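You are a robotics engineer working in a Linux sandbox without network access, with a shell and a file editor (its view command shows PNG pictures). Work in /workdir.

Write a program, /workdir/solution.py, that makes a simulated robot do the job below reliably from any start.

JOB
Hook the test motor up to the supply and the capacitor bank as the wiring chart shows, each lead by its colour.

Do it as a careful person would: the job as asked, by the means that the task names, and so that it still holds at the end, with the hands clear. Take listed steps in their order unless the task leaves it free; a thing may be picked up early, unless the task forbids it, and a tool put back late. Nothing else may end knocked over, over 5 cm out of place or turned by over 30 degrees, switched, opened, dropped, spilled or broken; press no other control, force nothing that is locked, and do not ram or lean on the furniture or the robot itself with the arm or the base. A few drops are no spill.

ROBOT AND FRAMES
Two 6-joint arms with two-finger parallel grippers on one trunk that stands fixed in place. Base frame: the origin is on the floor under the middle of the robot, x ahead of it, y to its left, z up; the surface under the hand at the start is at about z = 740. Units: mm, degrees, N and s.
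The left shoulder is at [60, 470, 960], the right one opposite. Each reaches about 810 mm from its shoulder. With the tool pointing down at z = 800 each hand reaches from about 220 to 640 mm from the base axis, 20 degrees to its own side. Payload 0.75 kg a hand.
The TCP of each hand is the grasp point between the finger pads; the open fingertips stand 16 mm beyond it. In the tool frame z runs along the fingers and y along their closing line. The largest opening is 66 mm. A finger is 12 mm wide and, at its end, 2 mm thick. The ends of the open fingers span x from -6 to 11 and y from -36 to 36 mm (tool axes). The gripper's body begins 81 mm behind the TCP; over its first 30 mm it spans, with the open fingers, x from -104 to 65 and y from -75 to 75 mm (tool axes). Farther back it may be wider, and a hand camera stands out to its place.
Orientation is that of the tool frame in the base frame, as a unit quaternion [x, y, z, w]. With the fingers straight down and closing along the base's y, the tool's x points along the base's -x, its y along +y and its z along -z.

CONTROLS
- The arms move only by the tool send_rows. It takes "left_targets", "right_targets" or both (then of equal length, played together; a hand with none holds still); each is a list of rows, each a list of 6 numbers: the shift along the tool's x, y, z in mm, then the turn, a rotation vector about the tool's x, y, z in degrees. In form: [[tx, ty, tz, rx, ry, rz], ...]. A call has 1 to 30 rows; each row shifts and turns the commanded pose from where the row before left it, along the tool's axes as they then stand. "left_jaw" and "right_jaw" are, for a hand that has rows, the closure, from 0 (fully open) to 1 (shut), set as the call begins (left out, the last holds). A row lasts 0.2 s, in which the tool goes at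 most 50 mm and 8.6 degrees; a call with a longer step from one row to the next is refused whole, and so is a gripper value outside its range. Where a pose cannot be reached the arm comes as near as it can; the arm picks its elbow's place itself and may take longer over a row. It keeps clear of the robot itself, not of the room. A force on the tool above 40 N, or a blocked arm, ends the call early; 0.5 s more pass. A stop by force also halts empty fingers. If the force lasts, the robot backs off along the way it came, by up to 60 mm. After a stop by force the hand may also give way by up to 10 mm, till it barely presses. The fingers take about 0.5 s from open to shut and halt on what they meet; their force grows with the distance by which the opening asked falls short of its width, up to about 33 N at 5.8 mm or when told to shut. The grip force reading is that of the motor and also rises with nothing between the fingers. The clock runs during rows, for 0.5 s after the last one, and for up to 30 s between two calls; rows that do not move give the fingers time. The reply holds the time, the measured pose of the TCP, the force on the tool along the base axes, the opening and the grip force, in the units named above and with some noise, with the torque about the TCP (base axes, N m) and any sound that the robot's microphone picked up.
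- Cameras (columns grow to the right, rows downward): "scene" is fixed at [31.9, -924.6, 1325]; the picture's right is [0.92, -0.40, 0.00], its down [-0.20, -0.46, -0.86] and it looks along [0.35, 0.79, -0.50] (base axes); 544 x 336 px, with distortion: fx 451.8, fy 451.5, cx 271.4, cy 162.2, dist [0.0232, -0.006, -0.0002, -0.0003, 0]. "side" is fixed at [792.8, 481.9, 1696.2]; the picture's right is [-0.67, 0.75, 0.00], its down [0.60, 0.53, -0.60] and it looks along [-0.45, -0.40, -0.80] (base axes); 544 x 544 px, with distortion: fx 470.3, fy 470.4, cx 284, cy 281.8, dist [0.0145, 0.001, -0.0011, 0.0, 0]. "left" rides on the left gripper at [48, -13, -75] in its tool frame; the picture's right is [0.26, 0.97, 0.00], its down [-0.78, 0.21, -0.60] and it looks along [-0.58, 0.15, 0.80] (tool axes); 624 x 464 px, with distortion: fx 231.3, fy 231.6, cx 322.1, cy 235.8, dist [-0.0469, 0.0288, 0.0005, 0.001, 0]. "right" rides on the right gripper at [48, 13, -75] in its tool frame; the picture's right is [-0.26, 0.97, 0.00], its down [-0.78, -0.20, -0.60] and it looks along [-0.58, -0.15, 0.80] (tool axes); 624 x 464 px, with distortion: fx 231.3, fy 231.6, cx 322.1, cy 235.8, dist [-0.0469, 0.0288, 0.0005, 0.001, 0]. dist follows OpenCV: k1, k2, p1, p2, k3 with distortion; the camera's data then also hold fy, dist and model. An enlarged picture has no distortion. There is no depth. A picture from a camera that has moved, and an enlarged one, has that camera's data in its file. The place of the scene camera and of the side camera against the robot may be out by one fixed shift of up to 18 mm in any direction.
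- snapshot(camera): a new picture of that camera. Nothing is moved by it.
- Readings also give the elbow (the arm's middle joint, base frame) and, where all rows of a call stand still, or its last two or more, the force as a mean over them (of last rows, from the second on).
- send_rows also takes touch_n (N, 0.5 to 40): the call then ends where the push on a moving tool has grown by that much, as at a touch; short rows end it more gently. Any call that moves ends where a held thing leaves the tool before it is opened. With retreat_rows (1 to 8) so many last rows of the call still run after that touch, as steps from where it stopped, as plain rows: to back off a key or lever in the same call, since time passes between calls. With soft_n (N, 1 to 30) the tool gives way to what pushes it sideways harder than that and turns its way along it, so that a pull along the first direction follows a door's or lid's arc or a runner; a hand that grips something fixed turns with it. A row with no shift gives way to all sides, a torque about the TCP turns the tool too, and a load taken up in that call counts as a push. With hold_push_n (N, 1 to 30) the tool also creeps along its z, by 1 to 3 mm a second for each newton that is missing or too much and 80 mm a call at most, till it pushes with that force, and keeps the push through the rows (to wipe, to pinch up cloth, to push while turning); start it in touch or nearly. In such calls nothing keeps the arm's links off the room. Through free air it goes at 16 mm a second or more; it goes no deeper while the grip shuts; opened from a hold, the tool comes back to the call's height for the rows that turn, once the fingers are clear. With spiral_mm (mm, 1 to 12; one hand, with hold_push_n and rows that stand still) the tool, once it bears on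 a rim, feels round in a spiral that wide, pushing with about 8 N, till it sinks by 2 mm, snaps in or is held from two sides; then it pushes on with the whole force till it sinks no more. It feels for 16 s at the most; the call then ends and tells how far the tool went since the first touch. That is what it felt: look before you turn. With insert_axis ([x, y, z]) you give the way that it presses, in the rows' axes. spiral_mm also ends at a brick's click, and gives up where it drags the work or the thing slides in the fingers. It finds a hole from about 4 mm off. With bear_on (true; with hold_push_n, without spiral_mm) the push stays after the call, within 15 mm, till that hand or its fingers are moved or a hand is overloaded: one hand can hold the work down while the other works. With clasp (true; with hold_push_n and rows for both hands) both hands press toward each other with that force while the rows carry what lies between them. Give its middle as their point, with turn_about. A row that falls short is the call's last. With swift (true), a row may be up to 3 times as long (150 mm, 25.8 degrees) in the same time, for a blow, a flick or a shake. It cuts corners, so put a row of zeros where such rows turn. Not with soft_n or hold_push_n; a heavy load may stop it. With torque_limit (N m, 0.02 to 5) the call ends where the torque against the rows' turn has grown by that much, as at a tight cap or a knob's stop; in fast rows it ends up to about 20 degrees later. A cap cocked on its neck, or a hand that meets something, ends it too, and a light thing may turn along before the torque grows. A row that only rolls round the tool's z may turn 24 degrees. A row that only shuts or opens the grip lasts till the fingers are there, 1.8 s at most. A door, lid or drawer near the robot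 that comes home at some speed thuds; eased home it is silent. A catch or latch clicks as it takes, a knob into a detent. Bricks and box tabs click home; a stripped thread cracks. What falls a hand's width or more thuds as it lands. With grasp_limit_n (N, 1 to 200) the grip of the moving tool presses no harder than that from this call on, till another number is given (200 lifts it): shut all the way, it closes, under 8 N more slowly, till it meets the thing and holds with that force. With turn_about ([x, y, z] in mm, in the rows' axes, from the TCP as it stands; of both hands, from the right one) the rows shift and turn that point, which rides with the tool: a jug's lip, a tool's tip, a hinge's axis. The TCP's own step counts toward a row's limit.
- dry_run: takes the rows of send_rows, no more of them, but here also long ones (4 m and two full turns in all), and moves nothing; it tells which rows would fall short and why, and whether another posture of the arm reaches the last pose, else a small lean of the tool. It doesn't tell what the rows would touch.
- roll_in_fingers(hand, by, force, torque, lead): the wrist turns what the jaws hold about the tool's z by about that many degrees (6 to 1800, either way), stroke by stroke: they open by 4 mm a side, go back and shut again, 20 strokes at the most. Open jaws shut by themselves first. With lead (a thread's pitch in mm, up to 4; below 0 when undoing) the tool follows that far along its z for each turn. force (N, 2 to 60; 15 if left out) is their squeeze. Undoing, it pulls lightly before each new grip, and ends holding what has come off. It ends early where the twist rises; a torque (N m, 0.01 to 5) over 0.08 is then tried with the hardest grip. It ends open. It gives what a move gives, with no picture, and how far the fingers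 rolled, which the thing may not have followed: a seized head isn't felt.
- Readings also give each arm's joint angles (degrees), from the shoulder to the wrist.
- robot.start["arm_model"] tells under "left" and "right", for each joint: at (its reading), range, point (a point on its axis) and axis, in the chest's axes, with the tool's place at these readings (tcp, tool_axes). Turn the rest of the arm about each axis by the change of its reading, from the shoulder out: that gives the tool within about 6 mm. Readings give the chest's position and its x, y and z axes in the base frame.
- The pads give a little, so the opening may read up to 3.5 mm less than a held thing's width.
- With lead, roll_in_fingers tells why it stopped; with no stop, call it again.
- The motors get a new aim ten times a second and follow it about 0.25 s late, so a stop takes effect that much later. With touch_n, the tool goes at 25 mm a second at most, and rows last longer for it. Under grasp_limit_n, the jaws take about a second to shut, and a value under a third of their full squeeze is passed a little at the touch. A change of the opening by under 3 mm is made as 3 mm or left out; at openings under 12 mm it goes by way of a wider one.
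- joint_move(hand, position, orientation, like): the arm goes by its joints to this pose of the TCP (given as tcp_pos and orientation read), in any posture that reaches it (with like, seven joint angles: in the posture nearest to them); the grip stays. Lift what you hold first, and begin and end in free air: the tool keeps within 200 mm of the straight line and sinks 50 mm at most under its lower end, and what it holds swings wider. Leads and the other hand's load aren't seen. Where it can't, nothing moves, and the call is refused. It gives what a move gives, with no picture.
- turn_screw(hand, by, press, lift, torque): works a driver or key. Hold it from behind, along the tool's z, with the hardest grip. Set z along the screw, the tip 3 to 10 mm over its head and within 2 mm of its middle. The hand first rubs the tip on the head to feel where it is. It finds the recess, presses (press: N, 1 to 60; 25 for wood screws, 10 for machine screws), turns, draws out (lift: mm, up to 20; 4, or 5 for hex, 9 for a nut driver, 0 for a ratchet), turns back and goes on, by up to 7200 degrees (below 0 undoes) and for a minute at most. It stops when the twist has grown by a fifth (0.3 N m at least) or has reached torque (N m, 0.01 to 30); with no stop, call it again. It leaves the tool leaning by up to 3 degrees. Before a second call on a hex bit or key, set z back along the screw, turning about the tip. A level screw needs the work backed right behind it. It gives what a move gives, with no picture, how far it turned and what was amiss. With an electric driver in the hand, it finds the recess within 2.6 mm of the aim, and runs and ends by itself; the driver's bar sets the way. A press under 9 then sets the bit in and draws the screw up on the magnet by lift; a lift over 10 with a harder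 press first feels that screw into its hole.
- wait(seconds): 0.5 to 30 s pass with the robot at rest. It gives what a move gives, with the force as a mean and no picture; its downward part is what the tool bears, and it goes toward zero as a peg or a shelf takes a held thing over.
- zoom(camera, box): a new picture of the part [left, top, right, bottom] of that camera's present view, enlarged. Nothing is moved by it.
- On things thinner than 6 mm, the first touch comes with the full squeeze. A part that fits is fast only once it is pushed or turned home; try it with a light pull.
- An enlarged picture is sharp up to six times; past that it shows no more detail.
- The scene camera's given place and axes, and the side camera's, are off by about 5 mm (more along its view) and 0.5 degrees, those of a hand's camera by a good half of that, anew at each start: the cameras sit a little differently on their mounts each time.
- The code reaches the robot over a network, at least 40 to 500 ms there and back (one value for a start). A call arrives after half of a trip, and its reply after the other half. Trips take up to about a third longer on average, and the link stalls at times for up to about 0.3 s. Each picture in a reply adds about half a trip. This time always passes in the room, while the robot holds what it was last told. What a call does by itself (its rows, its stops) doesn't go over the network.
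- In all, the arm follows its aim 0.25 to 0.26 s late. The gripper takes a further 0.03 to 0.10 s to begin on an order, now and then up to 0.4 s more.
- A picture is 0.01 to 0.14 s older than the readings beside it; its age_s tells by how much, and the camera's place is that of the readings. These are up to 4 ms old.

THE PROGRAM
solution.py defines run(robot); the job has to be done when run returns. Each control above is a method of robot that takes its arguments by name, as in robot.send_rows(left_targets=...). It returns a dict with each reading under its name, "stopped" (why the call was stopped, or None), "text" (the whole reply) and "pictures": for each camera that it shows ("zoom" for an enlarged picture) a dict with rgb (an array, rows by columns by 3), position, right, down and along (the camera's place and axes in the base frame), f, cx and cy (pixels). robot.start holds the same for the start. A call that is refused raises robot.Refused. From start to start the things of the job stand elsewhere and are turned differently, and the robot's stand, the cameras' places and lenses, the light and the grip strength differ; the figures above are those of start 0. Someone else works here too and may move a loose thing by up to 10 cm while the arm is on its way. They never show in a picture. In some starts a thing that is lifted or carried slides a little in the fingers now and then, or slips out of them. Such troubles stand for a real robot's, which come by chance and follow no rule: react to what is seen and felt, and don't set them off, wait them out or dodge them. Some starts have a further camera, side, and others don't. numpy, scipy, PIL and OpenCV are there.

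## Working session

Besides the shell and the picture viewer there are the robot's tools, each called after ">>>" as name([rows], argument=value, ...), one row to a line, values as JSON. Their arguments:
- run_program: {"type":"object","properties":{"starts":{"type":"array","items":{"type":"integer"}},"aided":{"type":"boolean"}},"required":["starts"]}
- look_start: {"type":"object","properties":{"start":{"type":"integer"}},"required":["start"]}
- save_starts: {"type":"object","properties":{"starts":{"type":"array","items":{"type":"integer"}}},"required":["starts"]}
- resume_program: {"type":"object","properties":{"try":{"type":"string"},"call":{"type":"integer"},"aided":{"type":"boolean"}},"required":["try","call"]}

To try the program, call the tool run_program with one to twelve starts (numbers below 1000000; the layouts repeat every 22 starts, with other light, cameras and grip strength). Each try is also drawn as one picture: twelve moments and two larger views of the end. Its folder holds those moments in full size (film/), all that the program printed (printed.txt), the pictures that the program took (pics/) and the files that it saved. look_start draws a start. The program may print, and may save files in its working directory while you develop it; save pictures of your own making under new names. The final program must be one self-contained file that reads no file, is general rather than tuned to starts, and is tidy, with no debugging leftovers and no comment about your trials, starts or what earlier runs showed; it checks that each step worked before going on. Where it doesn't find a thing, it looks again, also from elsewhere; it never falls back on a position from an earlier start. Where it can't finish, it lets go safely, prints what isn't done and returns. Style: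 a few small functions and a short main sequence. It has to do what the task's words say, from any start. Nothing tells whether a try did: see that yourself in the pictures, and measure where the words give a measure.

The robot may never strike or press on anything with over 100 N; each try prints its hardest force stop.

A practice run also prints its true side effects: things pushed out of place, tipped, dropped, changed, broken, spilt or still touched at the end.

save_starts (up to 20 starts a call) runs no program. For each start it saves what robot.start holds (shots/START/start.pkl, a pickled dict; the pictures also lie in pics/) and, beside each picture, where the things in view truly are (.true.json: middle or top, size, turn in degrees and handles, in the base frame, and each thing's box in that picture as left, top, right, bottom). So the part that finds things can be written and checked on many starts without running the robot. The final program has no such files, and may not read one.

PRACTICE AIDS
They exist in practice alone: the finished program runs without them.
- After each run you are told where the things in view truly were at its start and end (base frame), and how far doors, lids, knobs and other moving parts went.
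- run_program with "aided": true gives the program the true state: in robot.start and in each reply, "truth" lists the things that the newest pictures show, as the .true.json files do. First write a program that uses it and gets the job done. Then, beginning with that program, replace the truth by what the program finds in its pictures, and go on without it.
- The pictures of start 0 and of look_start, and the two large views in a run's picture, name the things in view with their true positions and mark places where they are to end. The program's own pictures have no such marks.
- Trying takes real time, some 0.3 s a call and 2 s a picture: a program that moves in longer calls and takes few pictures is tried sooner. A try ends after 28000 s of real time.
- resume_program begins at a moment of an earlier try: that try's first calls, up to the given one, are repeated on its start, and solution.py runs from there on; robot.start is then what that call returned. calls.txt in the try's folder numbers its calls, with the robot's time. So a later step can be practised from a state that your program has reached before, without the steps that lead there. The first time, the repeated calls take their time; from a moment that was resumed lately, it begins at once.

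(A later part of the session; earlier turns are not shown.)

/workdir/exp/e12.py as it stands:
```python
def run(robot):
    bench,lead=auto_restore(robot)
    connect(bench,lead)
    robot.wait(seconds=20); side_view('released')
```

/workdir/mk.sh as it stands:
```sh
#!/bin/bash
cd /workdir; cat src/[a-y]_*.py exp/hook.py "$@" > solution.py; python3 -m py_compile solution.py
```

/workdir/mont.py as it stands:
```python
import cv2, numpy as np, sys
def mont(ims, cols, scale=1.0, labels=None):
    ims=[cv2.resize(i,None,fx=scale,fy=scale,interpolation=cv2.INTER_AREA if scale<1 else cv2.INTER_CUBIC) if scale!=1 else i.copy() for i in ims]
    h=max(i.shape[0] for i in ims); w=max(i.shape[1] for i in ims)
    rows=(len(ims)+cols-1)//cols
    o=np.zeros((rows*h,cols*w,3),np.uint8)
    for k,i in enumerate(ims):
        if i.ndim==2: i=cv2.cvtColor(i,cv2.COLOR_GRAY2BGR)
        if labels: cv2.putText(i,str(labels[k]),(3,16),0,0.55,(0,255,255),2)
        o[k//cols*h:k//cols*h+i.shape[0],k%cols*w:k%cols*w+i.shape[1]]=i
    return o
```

```bash
cd /workdir && cat src/i_act.py
```

```text
def touch_down(arm, pose):
    """Lowers the hand to a pose, and on till the fingertips rest lightly on what is under them."""
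    for depth in (1.5, 4, 6):
        goal = arm.toward(shift(-depth * UP) @ pose)
        drive({arm: arm.commands([goal])}, speed=30)
        if arm.pose[2, 3] > pose[2, 3] - depth + 1.5:
            break
    log('  down', untwist(inv(pose) @ arm.pose), (arm.pose - pose)[2, 3], arm.force)
    drive({arm: [arm.joints - SAG + np.sign(goal - arm.joints) * SLACK]}, speed=30)


def close_on(arm, grip, firm=True):
    """Shuts the fingers; tells whether they have a plug by two of its faces, and nothing else."""
    arm.grip(0)
    log('  gap', arm.gap)
    if not 10.5 < arm.gap < 14.5:
        return False
    arm.held = arm.meant = inv(grip)
    arm.firm = firm and arm.gap < 12.6
    return True


def measure_held(arm, colour):
    """Sees where the plug is between the fingers, and whether it is still held firmly; tells whether it showed well."""
    if not 10 < arm.gap < 14:
        arm.firm = False
        raise Setback(f"the plug has slipped, the fingers are {arm.gap} mm apart")
    view = arm.look(place(arm.pose @ arm.held, (0, 0, 4)), 64)
    pose, quality = fit_held(view, view.hand @ arm.meant)
    x, _, z, _, tilt, _ = untwist(inv(view.hand @ arm.meant) @ pose)
    log('  held', view.n, untwist(inv(view.hand @ arm.meant) @ pose), quality, arm.gap)
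    if quality < 0.56:
        return False
    arm.held, arm.firm = inv(view.hand) @ pose, arm.firm and x > -7 and abs(z) < 8 and abs(tilt) < 22
    return True


def let_go(arm, gap=25):
    """Opens the fingers a little and draws them back along their length."""
    arm.grip(gap)
    arm.move(*(arm.toward(arm.pose @ shift(0, 0, -way)) for way in (20, 45, 70, 95)), speed=80)


def hover(hand, height):
    """A hand's pose raised within the plane between its fingers."""
    way = UP - hand[2, 1] * hand[:3, 1]
    return shift(height * way / way[2]) @ hand


def pick(bench, colour, way):
    """Takes a lying plug, looking again on the way down, and lifts it a little."""
    arm, plug, grip = way.arm, way.plug, hand_on_plug(*way.grip)
    send_home(bench, bench.other(arm))
    arm.grip(opening(way.grip[2]))
    travel(bench, arm, arm.toward(hover(plug @ grip, 40), way.posture))
    arm.settle(hover(plug @ grip, 40), within=3, tries=1)
    for width, height in ((90, 14), (64, 6)):
        views = [loose_view(bench, arm, plug[:3, 3], width)]
        spots = spot_lying(views, colour, plug[:3, 3], 40, [plug[2, 3] - 6.5])
        spots = [s for s in spots if norm((s[1] - plug)[:3, 3]) < 12 and s[1][:3, 2] @ plug[:3, 2] > 0.7]
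        score, middle = (spots[0][0], spots[0][1][:3, 3]) if spots else (0.9, plug[:3, 3])
        seen = measure_lying(views, colour, score, frame(plug[:3, :3], middle), (1.5, 3, 3, 6, 4, 8))
        log('  hover', views[0].n, None if seen is None else untwist(inv(way.plug) @ seen))
        if seen is None:
            raise Setback("the plug is not where it was")
        plug = levelled(seen)
        arm.settle(hover(plug @ grip, height), within=height / 4)
    touch_down(arm, plug @ grip)
    for _ in range(2):
        if close_on(arm, hand_on_plug(way.grip[0]), firm=way.grip[0] >= 28):
            arm.move(arm.displaced(arm.joints, 45 * UP), speed=80)
            if arm.firm and not measure_held(arm, colour):
                arm.firm = False
            return
        arm.grip(opening(way.grip[2]))
        arm.move(arm.displaced(arm.joints, 4.5 * UP), speed=30)
    raise Setback("the fingers did not close on the plug alone")


def roll_over(arm, position, posture):
    """Rolls the hand as it is to be in a posture, with the fingers down so that the cord stays clear of the gripper."""
    arm.move(*straight_path(arm, upright(arm, arm.joints, position)), upright(arm, posture, position), speed=150)
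    side_view('rolled')


def lay(arm, spot):
    """Takes a held lead sideways at its height, and brings its plug down to a spot on the bench."""
    down = upright(arm, arm.joints, spot + 35 * UP)
    beside = arm.displaced(arm.joints, (0, spot[1] - arm.pose[1, 3], max(spot[2] + 250 - arm.pose[2, 3], 0)))
    arm.move(*straight_path(arm, beside), speed=120)
    arm.move(*straight_path(arm, arm.displaced(down, 150 * UP)), down, speed=120)


def lift_clear(bench, arm, lead):
    """Lifts a lead by its plug till it hangs free, circling once so that it sheds any lead that lay on it."""
    top = raised_posture(bench, arm, lead)
    spot = np.array([max(arm.pose[0, 3] - 50, 260), arm.pose[1, 3], bench.table + lead.hang + 65])
    roll_over(arm, spot - 230 * UP, top)
    circle = [arm.displaced(top, spot + point - arm.forward(top)[:3, 3]) for point in [0, *ring(60, 0, 8) * (-1, 1, 1), 0]]
    arm.move(*straight_path(arm, circle[0]), speed=130)
    side_view('lifted')
    arm.move(*circle[1:], arm.displaced(circle[0], 110 * UP), speed=200)
    side_view('circled')


# Where the hand stands (back, away from the robot, up), how much it looks at, and how far the plug may then be off.
FAR_VIEWS = [((112, 38, 124), 280, None), ((112, -22, 124), 280, (25, 25, 35))]
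NEAR_VIEWS = [((55, -15, 70), 130, (6, 4, 5)), ((32, 0, 38), 90, (3, 2, 2))]


def sight_hanging(arm, colour, plug, stations, views):
    """Looks at a hanging plug from some stations and adds these views to the earlier ones; gives its pose."""
    for (back, ahead, up), width, doubt in stations:
        arm.move(arm.toward(following(arm, plug) @ shift(back, ahead * arm.side, -up) @ CATCH), speed=100)
        views.append(arm.look(plug[:3, 3], width))
        if doubt:
            plug, quality = measure_hanging(views[-3:], colour, plug, doubt)
            if quality < 1.25:
                raise Setback("the hanging plug is not in sight")
    return plug


def present(bench, lead, giver, taker):
    """Has a lead hang still, turned if its lower plug is tipped the wrong way for the taker; gives that plug's pose."""
    for facing in (0, 90):
        giver.move(*straight_path(giver, raised_posture(bench, giver, lead, facing)), speed=150)
        position = meeting_place(bench, giver, lead) + 15 * UP
        if not facing:
            travel(bench, taker, facing_posture(taker, position + (38, 112 * taker.side, 124)))
        giver.read(giver.robot.wait(seconds=3 + facing / 30))
        if giver.gap < 2:
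            raise Setback("the lead has slipped out of the fingers")
        views = []
        plug = sight_hanging(taker, lead.colour, hanging(taker, position), FAR_VIEWS, views)
        log('  awkward', facing, awkwardness(taker, plug), awkwardness(taker, turn("z", -90 * giver.side) @ plug), giver.joints)
        if awkwardness(taker, plug) < max(9, awkwardness(taker, turn("z", -90 * giver.side) @ plug)):
            break
    return sight_hanging(taker, lead.colour, plug, NEAR_VIEWS, views)


def catch(arm, seen):
    """Takes a hanging plug that the hand stands close to."""
    plug = following(arm, seen)
    arm.move(arm.toward(plug @ shift(14, 0, -12) @ CATCH), speed=80)
    arm.settle(plug @ CATCH, within=1.2, speed=50, tries=3)
    log('  catch', untwist(inv(hanging(arm, plug[:3, 3])) @ plug)[3:], untwist(inv(plug) @ seen)[3:], untwist(inv(plug @ CATCH) @ arm.pose), arm.joints)
    if not close_on(arm, CATCH):
        let_go(arm, 36)
        raise Setback("the fingers did not close on the hanging plug")


def change_places(bench, lead, giver, taker):
    """Raises the plug that one hand holds while the other brings its plug down under it and lets it hang."""
    meeting = meeting_place(bench, giver, lead)
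    middle = meeting + (0, -80 * giver.side, 30)
    move({giver: straight_path(giver, giver.displaced(giver.joints, middle - giver.pose[:3, 3])),
          taker: straight_path(taker, facing_posture(taker, middle + leeway(taker, lead, 30, 260, 40)))}, 150)
    top = raised_posture(bench, giver, lead)
    roll_over(giver, middle + leeway(giver, lead, 20, 10, 200), top)
    move({giver: straight_path(giver, top), taker: straight_path(taker, facing_posture(taker, meeting + 35 * UP))}, 120)
    side_view('changed')
    let_go(taker, 36)


def hand_over(bench, lead, giver):
    """Raises a lead by the plug that one hand holds, has the other take the lower plug afresh, and comes down again."""
    taker, meeting = bench.other(giver), meeting_place(bench, giver, lead)
    if taker.held is not None:
        change_places(bench, lead, giver, taker)
    else:
        if giver.pose[2, 3] < meeting[2] + lead.hang - 120:
            send_home(bench, taker)
            lift_clear(bench, giver, lead)
        taker.grip(36)
    catch(taker, present(bench, lead, giver, taker))
    caught = (taker.pose @ taker.held)[:3, 3]
    lead.hang = (giver.pose @ giver.held)[2, 3] - caught[2]
    log('  hang', lead.hang, caught - meeting)
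    aside = giver.solve(shift(caught + leeway(giver, lead, 110, 250, 70)) @ hand_pose(180, -45))
    roll_over(giver, caught + leeway(giver, lead, 60, 200, 220), aside)
    giver.move(*straight_path(giver, aside), speed=150)
    side_view('aside')
    for arm in (taker, giver):
        if arm.firm:
            measure_held(arm, lead.colour)


def can_plug(bench, arm, socket):
    return arm.firm and plugging_way(bench, arm, socket, arm.held)[0] > -35


def waiting_posture(bench, arm, lead, other_socket):
    """Where a hand keeps its plug while the other works at its socket: aside and behind, with the cord slack."""
    spot = place(bench.panel, SOCKETS[other_socket] + 125 * UP) + leeway(arm, lead, 45, 285, 0)
    return arm.displaced(arm.joints, spot - arm.pose[:3, 3])


def trailing_posture(arm, q, step):
    """A posture that is a step from another, with the held plug's cord pointing as far to the rear as can be."""
    hand = arm.forward(q)
    poses = [shift(hand[:3, 3] + step) @ turn("y", tilt) @ frame(hand[:3, :3]) for tilt in range(65, 0, -10)]
    return next((arm.toward(pose, q) for pose in poses if arm.postures(pose, margin=8)), arm.displaced(q, step))


def carry_over(bench, arm, lead, socket):
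    """Brings a held plug over its socket, the second of a lead so that the slack falls to the rear; gives its yaw."""
    other = bench.other(arm)
    score, q, yaw = plugging_way(bench, arm, socket, arm.held)
    log('  carry', socket, arm.joints, q, yaw, score)
    if other.held is None:
        for step in (leeway(arm, lead, 40, 40, 290), (50, 0, 100)):
            arm.move(*straight_path(arm, trailing_posture(arm, q, step)), speed=120)
            side_view('trailed')
        arm.read(arm.robot.wait(seconds=3))
        side_view('trailed')
        arm.move(*straight_path(arm, arm.displaced(q, 65 * UP)), speed=100)
    else:
        move({arm: straight_path(arm, arm.displaced(q, 100 * UP)),
              other: straight_path(other, waiting_posture(bench, other, lead, socket))}, 150)
    side_view('carried')
    return yaw


def sight_socket(bench, arm, socket, yaw):
    """A plug's pose in a socket as the hand's camera has it from close by, and whether all of the socket shows."""
    view = loose_view(bench, arm)
    if arm.held is not None:
        view.hide(PLUG, [view.hand @ arm.held])
    panel, shares = fit_panel(view, bench.panel)
    goal = panel @ inv(bench.panel) @ seated(bench, socket, yaw)
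    log('  aim', view.n, (goal - seated(bench, socket, yaw))[:3, 3], untwist(inv(bench.panel) @ panel)[3:], (shares > 0.6).sum(), shares[list(SOCKETS).index(socket)])
    return goal, shares[list(SOCKETS).index(socket)] > 0.93


def sweep(arm, goal, height):
    """Stirs round a socket with the pin, to push away a cord that lies across it."""
    tip, mouth = arm.held @ shift(0, 0, 28), goal @ shift(0, 0, 14 - height)
    arm.settle(mouth, tip, speed=30, tries=2)
    for point in (*ring(14, 0, 8)[2:], *ring(14, 0, 8)[:3], (0, 8, -12)):
        arm.move(arm.toward(mouth @ shift(point), point=tip), speed=40)
        log('   sweep', pin_in(arm, goal), arm.force)


def aim_at(bench, arm, colour, socket, yaw, offset, sliding):
    """Brings the pin just over the mouth of its socket; gives the plug's pose when home.

    The pin stands off by offset (mm) toward the camera, and by what it will slide under a push of sliding (N).
    """
    goal, seen, sweeps = seated(bench, socket, yaw), False, [0.0, 1.0]
    for height in (24, 24, 24, 9):
        if height == 9 or sweeps:
            arm.settle(goal @ shift(0, 0, 14 - height), arm.held @ shift(0, 0, 28), within=height / 5, tries=3)
            seen |= measure_held(arm, colour)
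            if not arm.firm:
                break
            goal, free = sight_socket(bench, arm, socket, yaw)
            if free or height == 9:
                sweeps = []
            else:
                sweep(arm, goal, sweeps.pop())
    if not (seen and arm.firm):
        arm.firm = False
        raise Setback("the plug does not sit well between the fingers")
    tip = arm.held @ shift(0, 0, 28)
    upstream = shift(-sliding * arm.give(tip) * (1, 1, 0))
    log('  upstream', goal[:3, :3].T @ upstream[:3, 3])
    arm.settle(upstream @ goal @ shift(offset, 0, 11), tip, within=1.0, speed=30, tries=3)
    return goal


def pin_in(arm, goal):
    """Where the tip of the pin is from the mouth of its socket; it is 14 mm deep when the plug is home."""
    return place(inv(goal) @ arm.pose @ arm.held, (0, 0, 28)) - (0, 0, 14)


def feel_in(arm, goal):
    """Feels round for the hole with the pin; tells whether it has sunk in where the hole is."""
    log('  over', pin_in(arm, goal), arm.reply['clock'])
    with suppress(Setback):
        send({arm: np.zeros((3, 6))}, hold_push_n=6, spiral_mm=6, insert_axis=(-arm.pose[2, :3]).tolist())
    x, y, depth = pin_in(arm, goal)
    log('  felt', pin_in(arm, goal), arm.force, arm.reply['clock'], arm.heard)
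    return depth > 4 and np.hypot((x + 0.7) / 3.5, y / 2.5) < 1


# The force (N) of each push, and how the hand is rocked about the pin for it (degrees about x and y).
PUSHES = [(14, 0, 0), (20, 0, 0), (25, 0, 0), (29, 0, 0), (32, 0, 0), (33, 0, 4), (33, 0, -4), (34, 2, 0), (34, -2, 0), (35.5, 0, 0)]


def press_home(arm, goal):
    """Feels the pin into the socket and pushes straight down till it snaps in; tells whether it did."""
    arm.heard, point, aim = "", arm.held @ shift(0, 0, 22), arm.pose @ arm.held
    for force, *rocking in PUSHES if feel_in(arm, goal) else []:
        if "snap" in arm.heard or norm(pin_in(arm, goal)[:2]) > 7:
            break
        arm.bear(-force * UP, aim @ twist((0, 0, 0, *rocking, 0)), point)
        log('  press', force, pin_in(arm, goal), arm.force, arm.heard)
    for force in (8, 2, 0):
        if arm.force[2] > force:
            arm.bear(-force * UP, aim, point)
    log('  unload', pin_in(arm, goal), arm.force, arm.heard)
    return arm.heard.rfind("snap") > arm.heard.rfind("pop")


def draw_out(arm, goal):
    """Pulls the held plug straight up, ever harder, and lifts it; tells whether its pin has left the socket."""
    aim = arm.pose @ arm.held
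    for force in (6, 12, 17, 21, 24, 27, 0, 20, 25, 30, 0):
        if pin_in(arm, goal)[2] < -2:
            break
        if force and pin_in(arm, goal)[2] > 3:
            arm.bear(force * UP, aim, arm.held)
        else:
            with suppress(Setback):
                arm.move(arm.displaced(arm.joints, 28 * UP), speed=50)
        log('  pull', force, pin_in(arm, goal), arm.force, arm.gap, arm.heard)
    return pin_in(arm, goal)[2] < -2 and arm.gap > 9


def plug_in(bench, arm, lead, socket):
    """Seats the plug that an arm holds, and takes the hand away."""
    yaw = carry_over(bench, arm, lead, socket)
    for offset, sliding in ((0.4, 2.5), (-1.4, 1), (2.2, 3.5), (0.4, 0)):  # the distance from the camera is least sure
        goal = aim_at(bench, arm, lead.colour, socket, yaw, offset, sliding)
        home = press_home(arm, goal)
        if home or not draw_out(arm, goal):
            bench.filled[socket] = yaw
            bench.unsure |= set() if home else {socket}
            log(' seated', socket, home)
            let_go(arm)
            side_view('released')
            return send_home(bench, arm)
    arm.firm = False
    raise Setback("the plug does not go in")


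def unplug(bench, arm, socket):
    """Draws a plug out of its socket again."""
    yaw = bench.filled[socket]
    arm.grip(26)
    hand = seated(bench, socket, yaw) @ CATCH
    travel(bench, arm, arm.toward(hand @ shift(0, 0, -60), arm.solve(hand)))
    goal, _ = sight_socket(bench, arm, socket, yaw)
    for way in (22, 0):
        arm.settle(goal @ CATCH @ shift(0, 0, -way), within=1.5, speed=50, tries=3)
    bench.unsure.add(socket)
    arm.grip(0)
    log('  gap', arm.gap)
    arm.held = arm.meant = inv(CATCH)
    if arm.gap > 9 and not draw_out(arm, goal):
        let_go(arm)
        raise Setback("the plug does not come out")
    del bench.filled[socket]
    bench.unsure.remove(socket)
    arm.move(arm.displaced(arm.joints, 45 * UP), speed=80)
    if arm.gap < 9:
        raise Setback("the plug is no longer in its socket")
    arm.firm = arm.gap < 12.6
```

>>> resume_program(try="024_start88", call=433)

```text
start 88: the program ran to its end; ended at 897 s after 28 calls; force stops 0; side effects: none; picture: runs/025_start88/film.png
truly, at the start (base frame, mm): red test lead middle [278.0, 359.0, 745.0]; red test plug middle [412.0, 359.0, 747.0], turned -103.0 degrees; red test plug middle [404.0, 315.0, 746.0], turned -98.0 degrees; blue test lead middle [292.0, 400.0, 744.0]; blue test plug middle [383.0, 487.0, 746.0], turned -65.0 degrees; blue test plug middle [423.0, 453.0, 746.0], turned -62.0 degrees; green test lead middle [340.0, 243.0, 743.0]; green test plug middle [472.0, 218.0, 746.0], turned -111.0 degrees; green test plug middle [456.0, 176.0, 746.0], turned -111.0 degrees; white test lead middle [422.0, -354.0, 744.0]; white test plug middle [546.0, -297.0, 746.0], turned -74.0 degrees; white test plug middle [551.0, -339.0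, 746.0], turned -80.0 degrees; black test lead middle [455.0, -414.0, 744.0]; black test plug middle [586.0, -439.0, 746.0], turned -110.0 degrees; black test plug middle [571.0, -482.0, 746.0], turned -111.0 degrees; yellow test lead middle [341.0, -353.0, 745.0]
truly, at the end (base frame, mm): red test lead middle [422.0, 45.0, 849.0]; red test plug middle [351.0, -8.0, 795.0], turned 170.0 degrees; red test plug middle [351.0, 115.0, 803.0], turned -91.0 degrees; blue test lead middle [425.0, -2.0, 864.0]; blue test plug middle [351.0, -50.0, 795.0], turned -11.0 degrees; blue test plug middle [351.0, 73.0, 803.0], turned 90.0 degrees; green test lead middle [340.0, 243.0, 743.0]; green test plug middle [472.0, 218.0, 746.0], turned -111.0 degrees; green test plug middle [456.0, 176.0, 746.0], turned -111.0 degrees; white test lead middle [260.0, 42.0, 889.0]; white test plug middle [311.0, 115.0, 803.0], turned 90.0 degrees; white test plug middle [311.0, -8.0, 795.0], turned -109.0 degrees; black test lead middle [427.0, -114.0, 873.0]; black test plug middle [351.0, -173.0, 803.0], turned 88.0 degrees; black test plug middle [351.0, -92.0, 795.0], turned 169.0 degrees; yellow test lead middle [502.0, -447.0, 744.0]
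```

```bash
cd /workdir && cat runs/025_start88/log.txt; ls runs/025_start88/over; cat crp.py
```

```text
restored /workdir/runs/024_start88/cp_433.pkl
CHECKPOINT white call 434 clock 824.0 view 0
  carry TEMP [ 27.3  -9.9 141.   57.8  15.9 -69.5] [ 74.6  26.5 117.9 -69.8  43.6 131.7] 0 -3.98
  held 0 [-1.1  0.2  0.3 -0.1 -2.2  0.5] 0.75 11.9
  aim 1 [-1.3 -0.3  0. ] [ 0.3 -0.1  0.1] 5 1.0
  held 2 [-0.9  0.1  0.2 -0.3 -2.7  0.4] 0.71 11.9
  aim 3 [-1.6 -0.5 -0.5] [0.5 0.  0.3] 5 1.0
  upstream [0.9 1.5 0. ]
  over [ 1.1  1.4 -3.1] 843.8
  !! stopped send_rows  it sank and bears again, or is held from two sides; the com press_home
  .. the left tool went since the first touch: [-0.1, 1.0, -7.4]
  felt [ 0.6 -0.  11. ] [-0.6 -0.8  8.3] 859.8 
  press 14 [ 1.  -0.1 11.1] [3.8 0.8 3. ] 
  press 20 [ 1.2  0.2 13.6] [ 1.5 -3.4 16.5] heard: snap
  unload [ 1.  -0.1 13.3] [-0.6 -1.2  0.8] heard: snap
 seated TEMP True
0436_trailed.jpg
0438_trailed.jpg
0440_trailed.jpg
0442_carried.jpg
0458_released.jpg
0460_released.jpg
import cv2,glob,sys,numpy as np
from mont import mont
r=sys.argv[1].replace('_','_start'); x0,y0,x1,y1=map(int,sys.argv[2].split(',')); fs=sorted(glob.glob(f'runs/{r}/over/*')); out=[]
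for a in sys.argv[3:]:
    f=min(fs,key=lambda f:abs(int(f.split('/')[-1][:4])-int(a))); im=cv2.imread(f)
    if f[-8:-4] in('lled','fted','cled','side','ried','iled','ased','nged'): im=im[y0:y1,x0:x1]
    im=cv2.resize(im,(400,int(400*(y1-y0)/(x1-x0))),interpolation=cv2.INTER_CUBIC); cv2.putText(im,f.split('/')[-1][:-4],(3,14),0,.5,(0,255,255),1); out.append(im)
cv2.imwrite('v/a.png',mont(out,3))
```

```bash
cd /workdir && python3 crp.py 025_88 90,90,420,380 436 438 440 442 458 460
```

```text
(no output)
```

View /workdir/v/a.png

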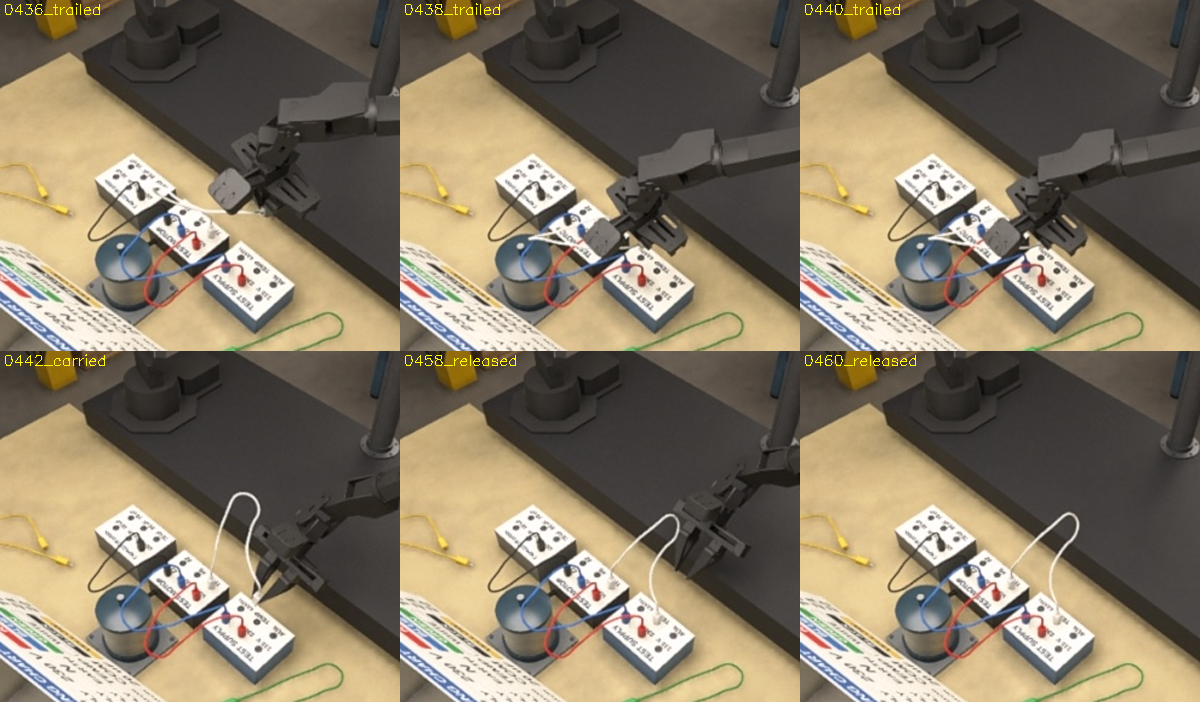

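```bash
cd /workdir && ls runs/024_start88/over | tr '\n' ' ' && python3 crp.py 024_88 90,90,420,380 436 455 470 520 560 600
```

```text
0073_rolled.jpg 0075_lifted.jpg 0077_circled.jpg 0096_rolled.jpg 0098_aside.jpg 0103_carried.jpg 0119_released.jpg 0123_carried.jpg 0138_released.jpg 0140_black.jpg 0162_rolled.jpg 0164_lifted.jpg 0166_circled.jpg 0185_rolled.jpg 0187_aside.jpg 0192_carried.jpg 0210_released.jpg 0214_carried.jpg 0232_released.jpg 0234_blue.jpg 0263_rolled.jpg 0265_lifted.jpg 0267_circled.jpg 0285_rolled.jpg 0287_aside.jpg 0292_carried.jpg 0308_released.jpg 0312_carried.jpg 0330_released.jpg 0332_red.jpg 0352_setback.jpg 0385_rolled.jpg 0387_lifted.jpg 0389_circled.jpg 0407_rolled.jpg 0409_aside.jpg 0414_carried.jpg 0430_released.jpg 0435_carried.jpg 0452_released.jpg 0454_white.jpg 0487_rolled.jpg 0489_lifted.jpg 0491_circled.jpg 0509_rolled.jpg 0511_aside.jpg 0516_carried.jpg 0534_released.jpg 0538_carried.jpg 0551_released.jpg 0553_yellow.jpg 0575_rolled.jpg 0577_lifted.jpg 0579_circled.jpg 0597_rolled.jpg 0599_aside.jpg 0604_carried.jpg 0619_released.jpg 0623_carried.jpg 0642_released.jpg 0644_green.jpg 
```

View /workdir/v/a.png

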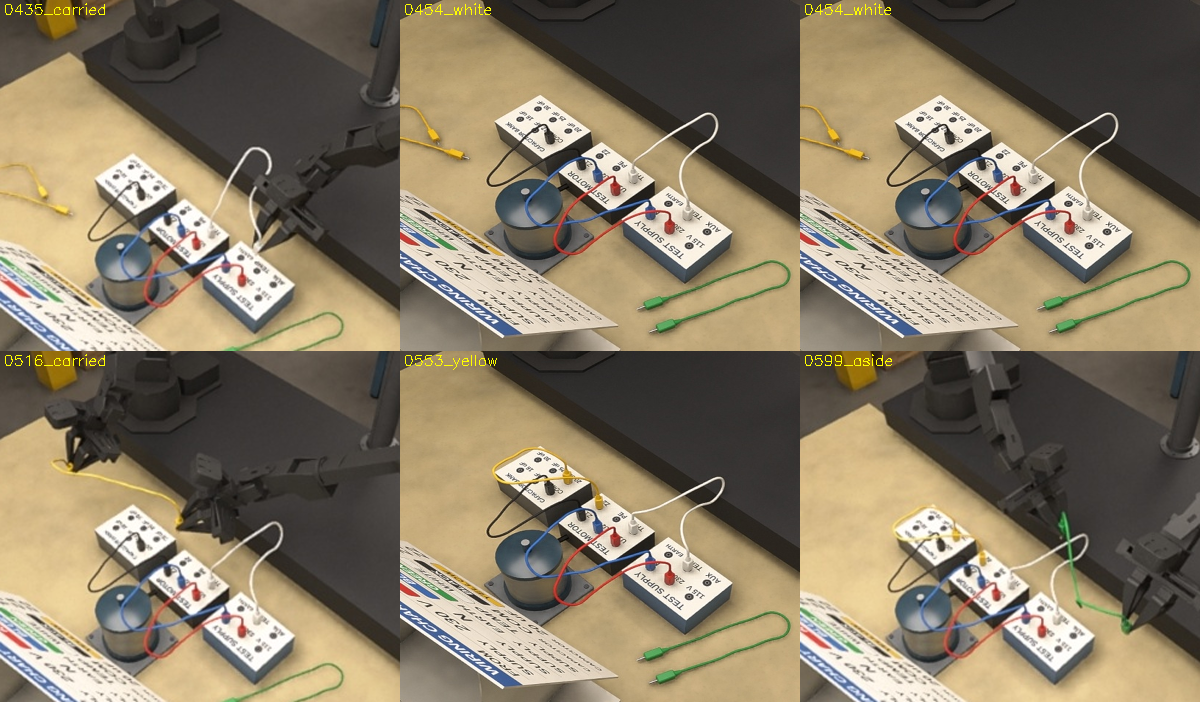

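>>> resume_program(try="024_start69", call=852)

```text
start 69: the program crashed; ended at 1625 s after 0 calls; force stops 0; side effects: mt white lead a is still touched; picture: runs/026_start69/film.png
truly, at the start (base frame, mm): red test lead middle [474.0, 316.0, 743.0]; red test plug middle [601.0, 275.0, 746.0], turned -118.0 degrees; red test plug middle [580.0, 235.0, 746.0], turned -118.0 degrees; blue test lead middle [387.0, 450.0, 743.0]; blue test plug middle [514.0, 407.0, 746.0], turned -118.0 degrees; blue test plug middle [492.0, 368.0, 746.0], turned -118.0 degrees; green test lead middle [428.0, 153.0, 743.0]; green test plug middle [550.0, 151.0, 746.0], turned -83.0 degrees; green test plug middle [556.0, 106.0, 746.0], turned -83.0 degrees; white test lead middle [435.0, -362.0, 743.0]; white test plug middle [494.0, -256.0, 746.0], turned -92.0 degrees; white test plug middle [493.0, -301.0, 746.0], turned -92.0 degrees; black test lead middle [535.0, -482.0, 743.0]; black test plug middle [637.0, -416.0, 746.0], turned -115.0 degrees; black test plug middle [618.0, -457.0, 746.0], turned -115.0 degrees; yellow test lead middle [389.0, -496.0, 743.0]
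truly, at the end (base frame, mm): red test lead middle [470.0, -7.0, 853.0]; red test plug middle [401.0, 65.0, 803.0], turned 89.0 degrees; red test plug middle [401.0, -58.0, 795.0], turned -20.0 degrees; blue test lead middle [472.0, -55.0, 872.0]; blue test plug middle [401.0, -100.0, 795.0], turned -20.0 degrees; blue test plug middle [401.0, 23.0, 804.0], turned 90.0 degrees; green test lead middle [429.0, -30.0, 875.0]; green test plug middle [361.0, 23.0, 804.0], turned -90.0 degrees; green test plug middle [361.0, -100.0, 795.0], turned -40.0 degrees; white test lead middle [358.0, 24.0, 849.0]; white test plug middle [364.0, 64.0, 870.0], turned 1.0 degrees; white test plug middle [361.0, -58.0, 800.0], turned 71.0 degrees; black test lead middle [443.0, -196.0, 808.0]; black test plug middle [401.0, -142.0, 795.0], turned -149.0 degrees; black test plug middle [401.0, -223.0, 803.0], turned 89.0 degrees; yellow test lead middle [433.0, -186.0, 830.0]
Traceback (most recent call last):
  File "solution.py", line 1664, in run
    bench,lead=auto_restore(robot)
    ^^^^^^^^^^
TypeError: cannot unpack non-iterable NoneType object
```

```bash
cd /workdir && grep CHECKPOINT runs/024_start69/log.txt | tail -22; sed -n '848,856p' runs/024_start69/calls.txt | cut -c1-200; cat runs/026_start69/calls.txt | tail -3 | cut -c1-200; ls runs/026_start69
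```

```text
CHECKPOINT red call 262 clock 509.5 view 72
CHECKPOINT red call 292 clock 577.4 view 78
CHECKPOINT red call 314 clock 618.2 view 82
CHECKPOINT yellow call 337 clock 658.2 view 86
CHECKPOINT yellow call 365 clock 707.5 view 98
CHECKPOINT yellow call 395 clock 775.9 view 104
CHECKPOINT yellow call 418 clock 817.2 view 108
CHECKPOINT green call 440 clock 857.1 view 112
CHECKPOINT green call 470 clock 910.9 view 122
CHECKPOINT green call 498 clock 969.1 view 127
CHECKPOINT green call 528 clock 1030.1 view 133
CHECKPOINT green call 550 clock 1078.8 view 137
CHECKPOINT white call 569 clock 1114.6 view 141
CHECKPOINT white call 655 clock 1239.8 view 189
CHECKPOINT white call 690 clock 1311.8 view 196
CHECKPOINT white call 719 clock 1374.4 view 202
CHECKPOINT white call 741 clock 1413.9 view 208
CHECKPOINT white call 755 clock 1435.2 view 210
CHECKPOINT white call 784 clock 1493.2 view 218
CHECKPOINT white call 807 clock 1542.0 view 222
CHECKPOINT white call 830 clock 1582.1 view 228
CHECKPOINT white call 852 clock 1621.0 view 232
848 1614.4 s send_rows
849 1614.5 s snapshot
850 1619.9 s send_rows
851 1621.0 s wait
852 1624.3 s send_rows
853 1624.4 s snapshot
854 1625.8 s send_rows
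855 1626.0 s zoom
856 1626.5 s snapshot
850 1620.4 s send_rows
851 1621.5 s wait
852 1624.8 s send_rows
calls.txt
film
film.png
log.txt
printed.txt
solution.py
```

```bash
cd /workdir && sed -i 's/robot.start\[.clock.\])<0.06/robot.start["clock"])<0.8/' exp/hook.py && grep -n "<0.8" exp/hook.py && ./mk.sh exp/e12.py && grep -n -A32 "CHECKPOINT white call 830" runs/024_start69/log.txt
```

```text
57:            if l.startswith('CHECKPOINT') and abs(float(w[-3])-robot.start["clock"])<0.8:
435:CHECKPOINT white call 830 clock 1582.1 view 228
436-  carry TH [ 47.4  36.5  75.7  66.3  76.9 -73.4] [ 72.6  45.7  83.9 -60.   67.6 121.5] -20 -1.25
437-  held 228 [-0.7 -0.1  1.4  0.5  4.7  1. ] 0.66 12.0
438-  aim 229 [1.7 0.2 0.2] [-0.2  0.4 -0.4] 4 1.0
439-  held 230 [-0.9 -0.1  1.4  0.5  4.4 -0.1] 0.69 12.0
440-  aim 231 [ 2.6 -0.5 -0.3] [-0.3  0.2 -0.5] 4 1.0
441-  upstream [ 0.6 -1.8  0. ]
442-  over [ 1.2 -1.8 -1.2] 1596.8 push 6
443-  !! stopped send_rows  it sank and bears again, or is held from two sides; the com press_home
444-  .. the right tool went since the first touch: [0.3, -0.6, -6.6]
445-  felt [1.1 0.8 6.2] [-2.1 -2.8  6.5] 1602.5 
446-  press 14 [1.3 0.6 6.3] [ 2.  -0.2  7. ] 
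447-  press 20 [ 1.6  0.2 12.6] [ 1.9  2.2 15.9] heard: snap
448-  unload [ 1.5  0.5 12.7] [ 0.6  2.6 -0. ] heard: snap
449- seated TH True
450-CHECKPOINT white call 852 clock 1621.0 view 232
451-  carry TEMP [ 53.   13.4 110.6 -46.6  49.4  73.8] [ 72.7  38.  101.4 -77.3  54.  129. ] 0 0.0
452-  held 232 [-1.4 -0.2 -3.4  0.  -6.8  0. ] 0.7 12.0
453-  aim 233 [-0.8  0.1  0.2] [ 0.1 -0.1  0.1] 3 0.85
454-  held 234 [-1.4 -0.3 -3.5 -0.1 -7.2  0.7] 0.66 12.0
455-  aim 235 [-0.3  0.2  0.3] [ 0.2 -0.1  0.1] 4 0.82
456-  upstream [1.1 1.7 0. ]
457-  over [ 1.6  1.5 -3.5] 1631.4 push 4
458-  !! stopped send_rows  it sank and bears again, or is held from two sides; the com press_home
459-  .. the left tool went since the first touch: [-0.1, -0.8, -6.5]
460-  felt [ 0.3 -0.1  7.9] [ 0.4 -0.6  5.5] 1637.6 
461-  press 14 [0.3 0.3 9.2] [ 1.1 -0.1  7.9] 
462-  press 20 [ 0.2  0.  11.7] [ 2.  -3.9 15.6] 
463-  press 25 [ 0.1  0.1 12.2] [ 1.2  3.5 25.4] 
464-  press 29 [ 0.3  0.4 12.7] [-1.   0.  28.8] 
465-  press 32 [ 0.4  0.5 12.9] [-0.2 -2.1 31.5] 
466-  press 33 [ 3.2  1.1 18.2] [ 0.4 -1.8 33. ] heard: snap
467-  unload [ 3.2  0.7 17.7] [0.3 1.2 0.4] heard: snap
```

>>> resume_program(try="024_start69", call=851)

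```text
start 69: the program ran to its end; ended at 1718 s after 45 calls; force stops 0; side effects: none; picture: runs/027_start69/film.png
truly, at the start (base frame, mm): red test lead middle [474.0, 316.0, 743.0]; red test plug middle [601.0, 275.0, 746.0], turned -118.0 degrees; red test plug middle [580.0, 235.0, 746.0], turned -118.0 degrees; blue test lead middle [387.0, 450.0, 743.0]; blue test plug middle [514.0, 407.0, 746.0], turned -118.0 degrees; blue test plug middle [492.0, 368.0, 746.0], turned -118.0 degrees; green test lead middle [428.0, 153.0, 743.0]; green test plug middle [550.0, 151.0, 746.0], turned -83.0 degrees; green test plug middle [556.0, 106.0, 746.0], turned -83.0 degrees; white test lead middle [435.0, -362.0, 743.0]; white test plug middle [494.0, -256.0, 746.0], turned -92.0 degrees; white test plug middle [493.0, -301.0, 746.0], turned -92.0 degrees; black test lead middle [535.0, -482.0, 743.0]; black test plug middle [637.0, -416.0, 746.0], turned -115.0 degrees; black test plug middle [618.0, -457.0, 746.0], turned -115.0 degrees; yellow test lead middle [389.0, -496.0, 743.0]
truly, at the end (base frame, mm): red test lead middle [470.0, -7.0, 852.0]; red test plug middle [401.0, 65.0, 803.0], turned 89.0 degrees; red test plug middle [401.0, -58.0, 795.0], turned -20.0 degrees; blue test lead middle [472.0, -55.0, 871.0]; blue test plug middle [401.0, -100.0, 795.0], turned -20.0 degrees; blue test plug middle [401.0, 23.0, 804.0], turned 90.0 degrees; green test lead middle [430.0, -33.0, 873.0]; green test plug middle [361.0, 23.0, 804.0], turned -90.0 degrees; green test plug middle [361.0, -100.0, 795.0], turned -40.0 degrees; white test lead middle [342.0, 16.0, 833.0]; white test plug middle [361.0, 65.0, 803.0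], turned 1.0 degrees; white test plug middle [361.0, -58.0, 800.0], turned 73.0 degrees; black test lead middle [443.0, -196.0, 808.0]; black test plug middle [401.0, -142.0, 795.0], turned -149.0 degrees; black test plug middle [401.0, -223.0, 803.0], turned 89.0 degrees; yellow test lead middle [433.0, -186.0, 830.0]
```

```bash
cd /workdir && cat runs/027_start69/log.txt; ls runs/027_start69/over; python3 crp.py 027_69 130,130,430,420 $(ls runs/027_start69/over | cut -c1-4 | sed 's/^0//')
```

```text
restored /workdir/runs/024_start69/cp_852.pkl
CHECKPOINT white call 853 clock 1622.6 view 0
  carry TEMP [ 53.   13.4 110.6 -46.6  49.4  73.8] [ 72.7  38.  101.4 -77.3  54.  129. ] 0 0.0
  held 0 [-2.1 -0.2 -3.8 -0.1 -7.5  0.5] 0.73 12.0
  aim 1 [-0.5  0.3  0.2] [ 0.2 -0.1  0.1] 3 0.82
   sweep [ 1.2 11.3  0.3] [ 1.4 -6.5 -3.9]
   sweep [-11.7  13.   -2.3] [-2.1  4.7  1.3]
   sweep [-14.6  -0.1  -2.2] [-1.8  6.   2. ]
   sweep [ -9.2 -10.5  -0.2] [-1.3  6.5  2. ]
   sweep [ -0.7 -13.7  -0.6] [-1.6  5.9  2. ]
   sweep [  8.4 -10.6   0.6] [ 2.5 -6.7 -3.4]
   sweep [15.1  1.   0.2] [ 1.6 -7.  -4.4]
   sweep [11.9  9.4 -0.8] [ 1.  -5.6 -4.3]
   sweep [ 0.4 15.1 -1.2] [ 0.5 -2.6 -3.6]
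   sweep [ -0.6   9.3 -10.9] [ 0.1  0.4 -4.6]
  held 2 [-2.1 -0.2 -3.8  0.  -7.7  0.3] 0.73 12.0
  aim 3 [-0.5  0.1  0.3] [ 0.1 -0.1  0.1] 3 1.0
  held 4 [-2.2 -0.2 -3.8 -0.1 -7.4  0.7] 0.68 12.0
  aim 5 [-0.6  0.   0.1] [ 0.2 -0.1  0.1] 4 1.0
  upstream [1.1 1.7 0. ]
  over [ 1.5  2.4 -2.1] 1665.0
  !! stopped send_rows  it sank and bears again, or is held from two sides; the com press_home
  .. the left tool went since the first touch: [-0.3, -0.1, -5.7]
  felt [-0.  -0.   9.8] [-2.7  3.7  8.1] 1680.5 
  press 14 [-0.   0.3  9.8] [ 1.8 -3.1  8.1] 
  press 20 [ 0.3  0.7 14.1] [ 4.2 -2.8 13.3] heard: snap
  unload [ 0.4  0.4 14. ] [ 1.3 -0.  -3. ] heard: snap
 seated TEMP True
0855_trailed.jpg
0857_trailed.jpg
0859_trailed.jpg
0861_carried.jpg
0894_released.jpg
0896_released.jpg
```

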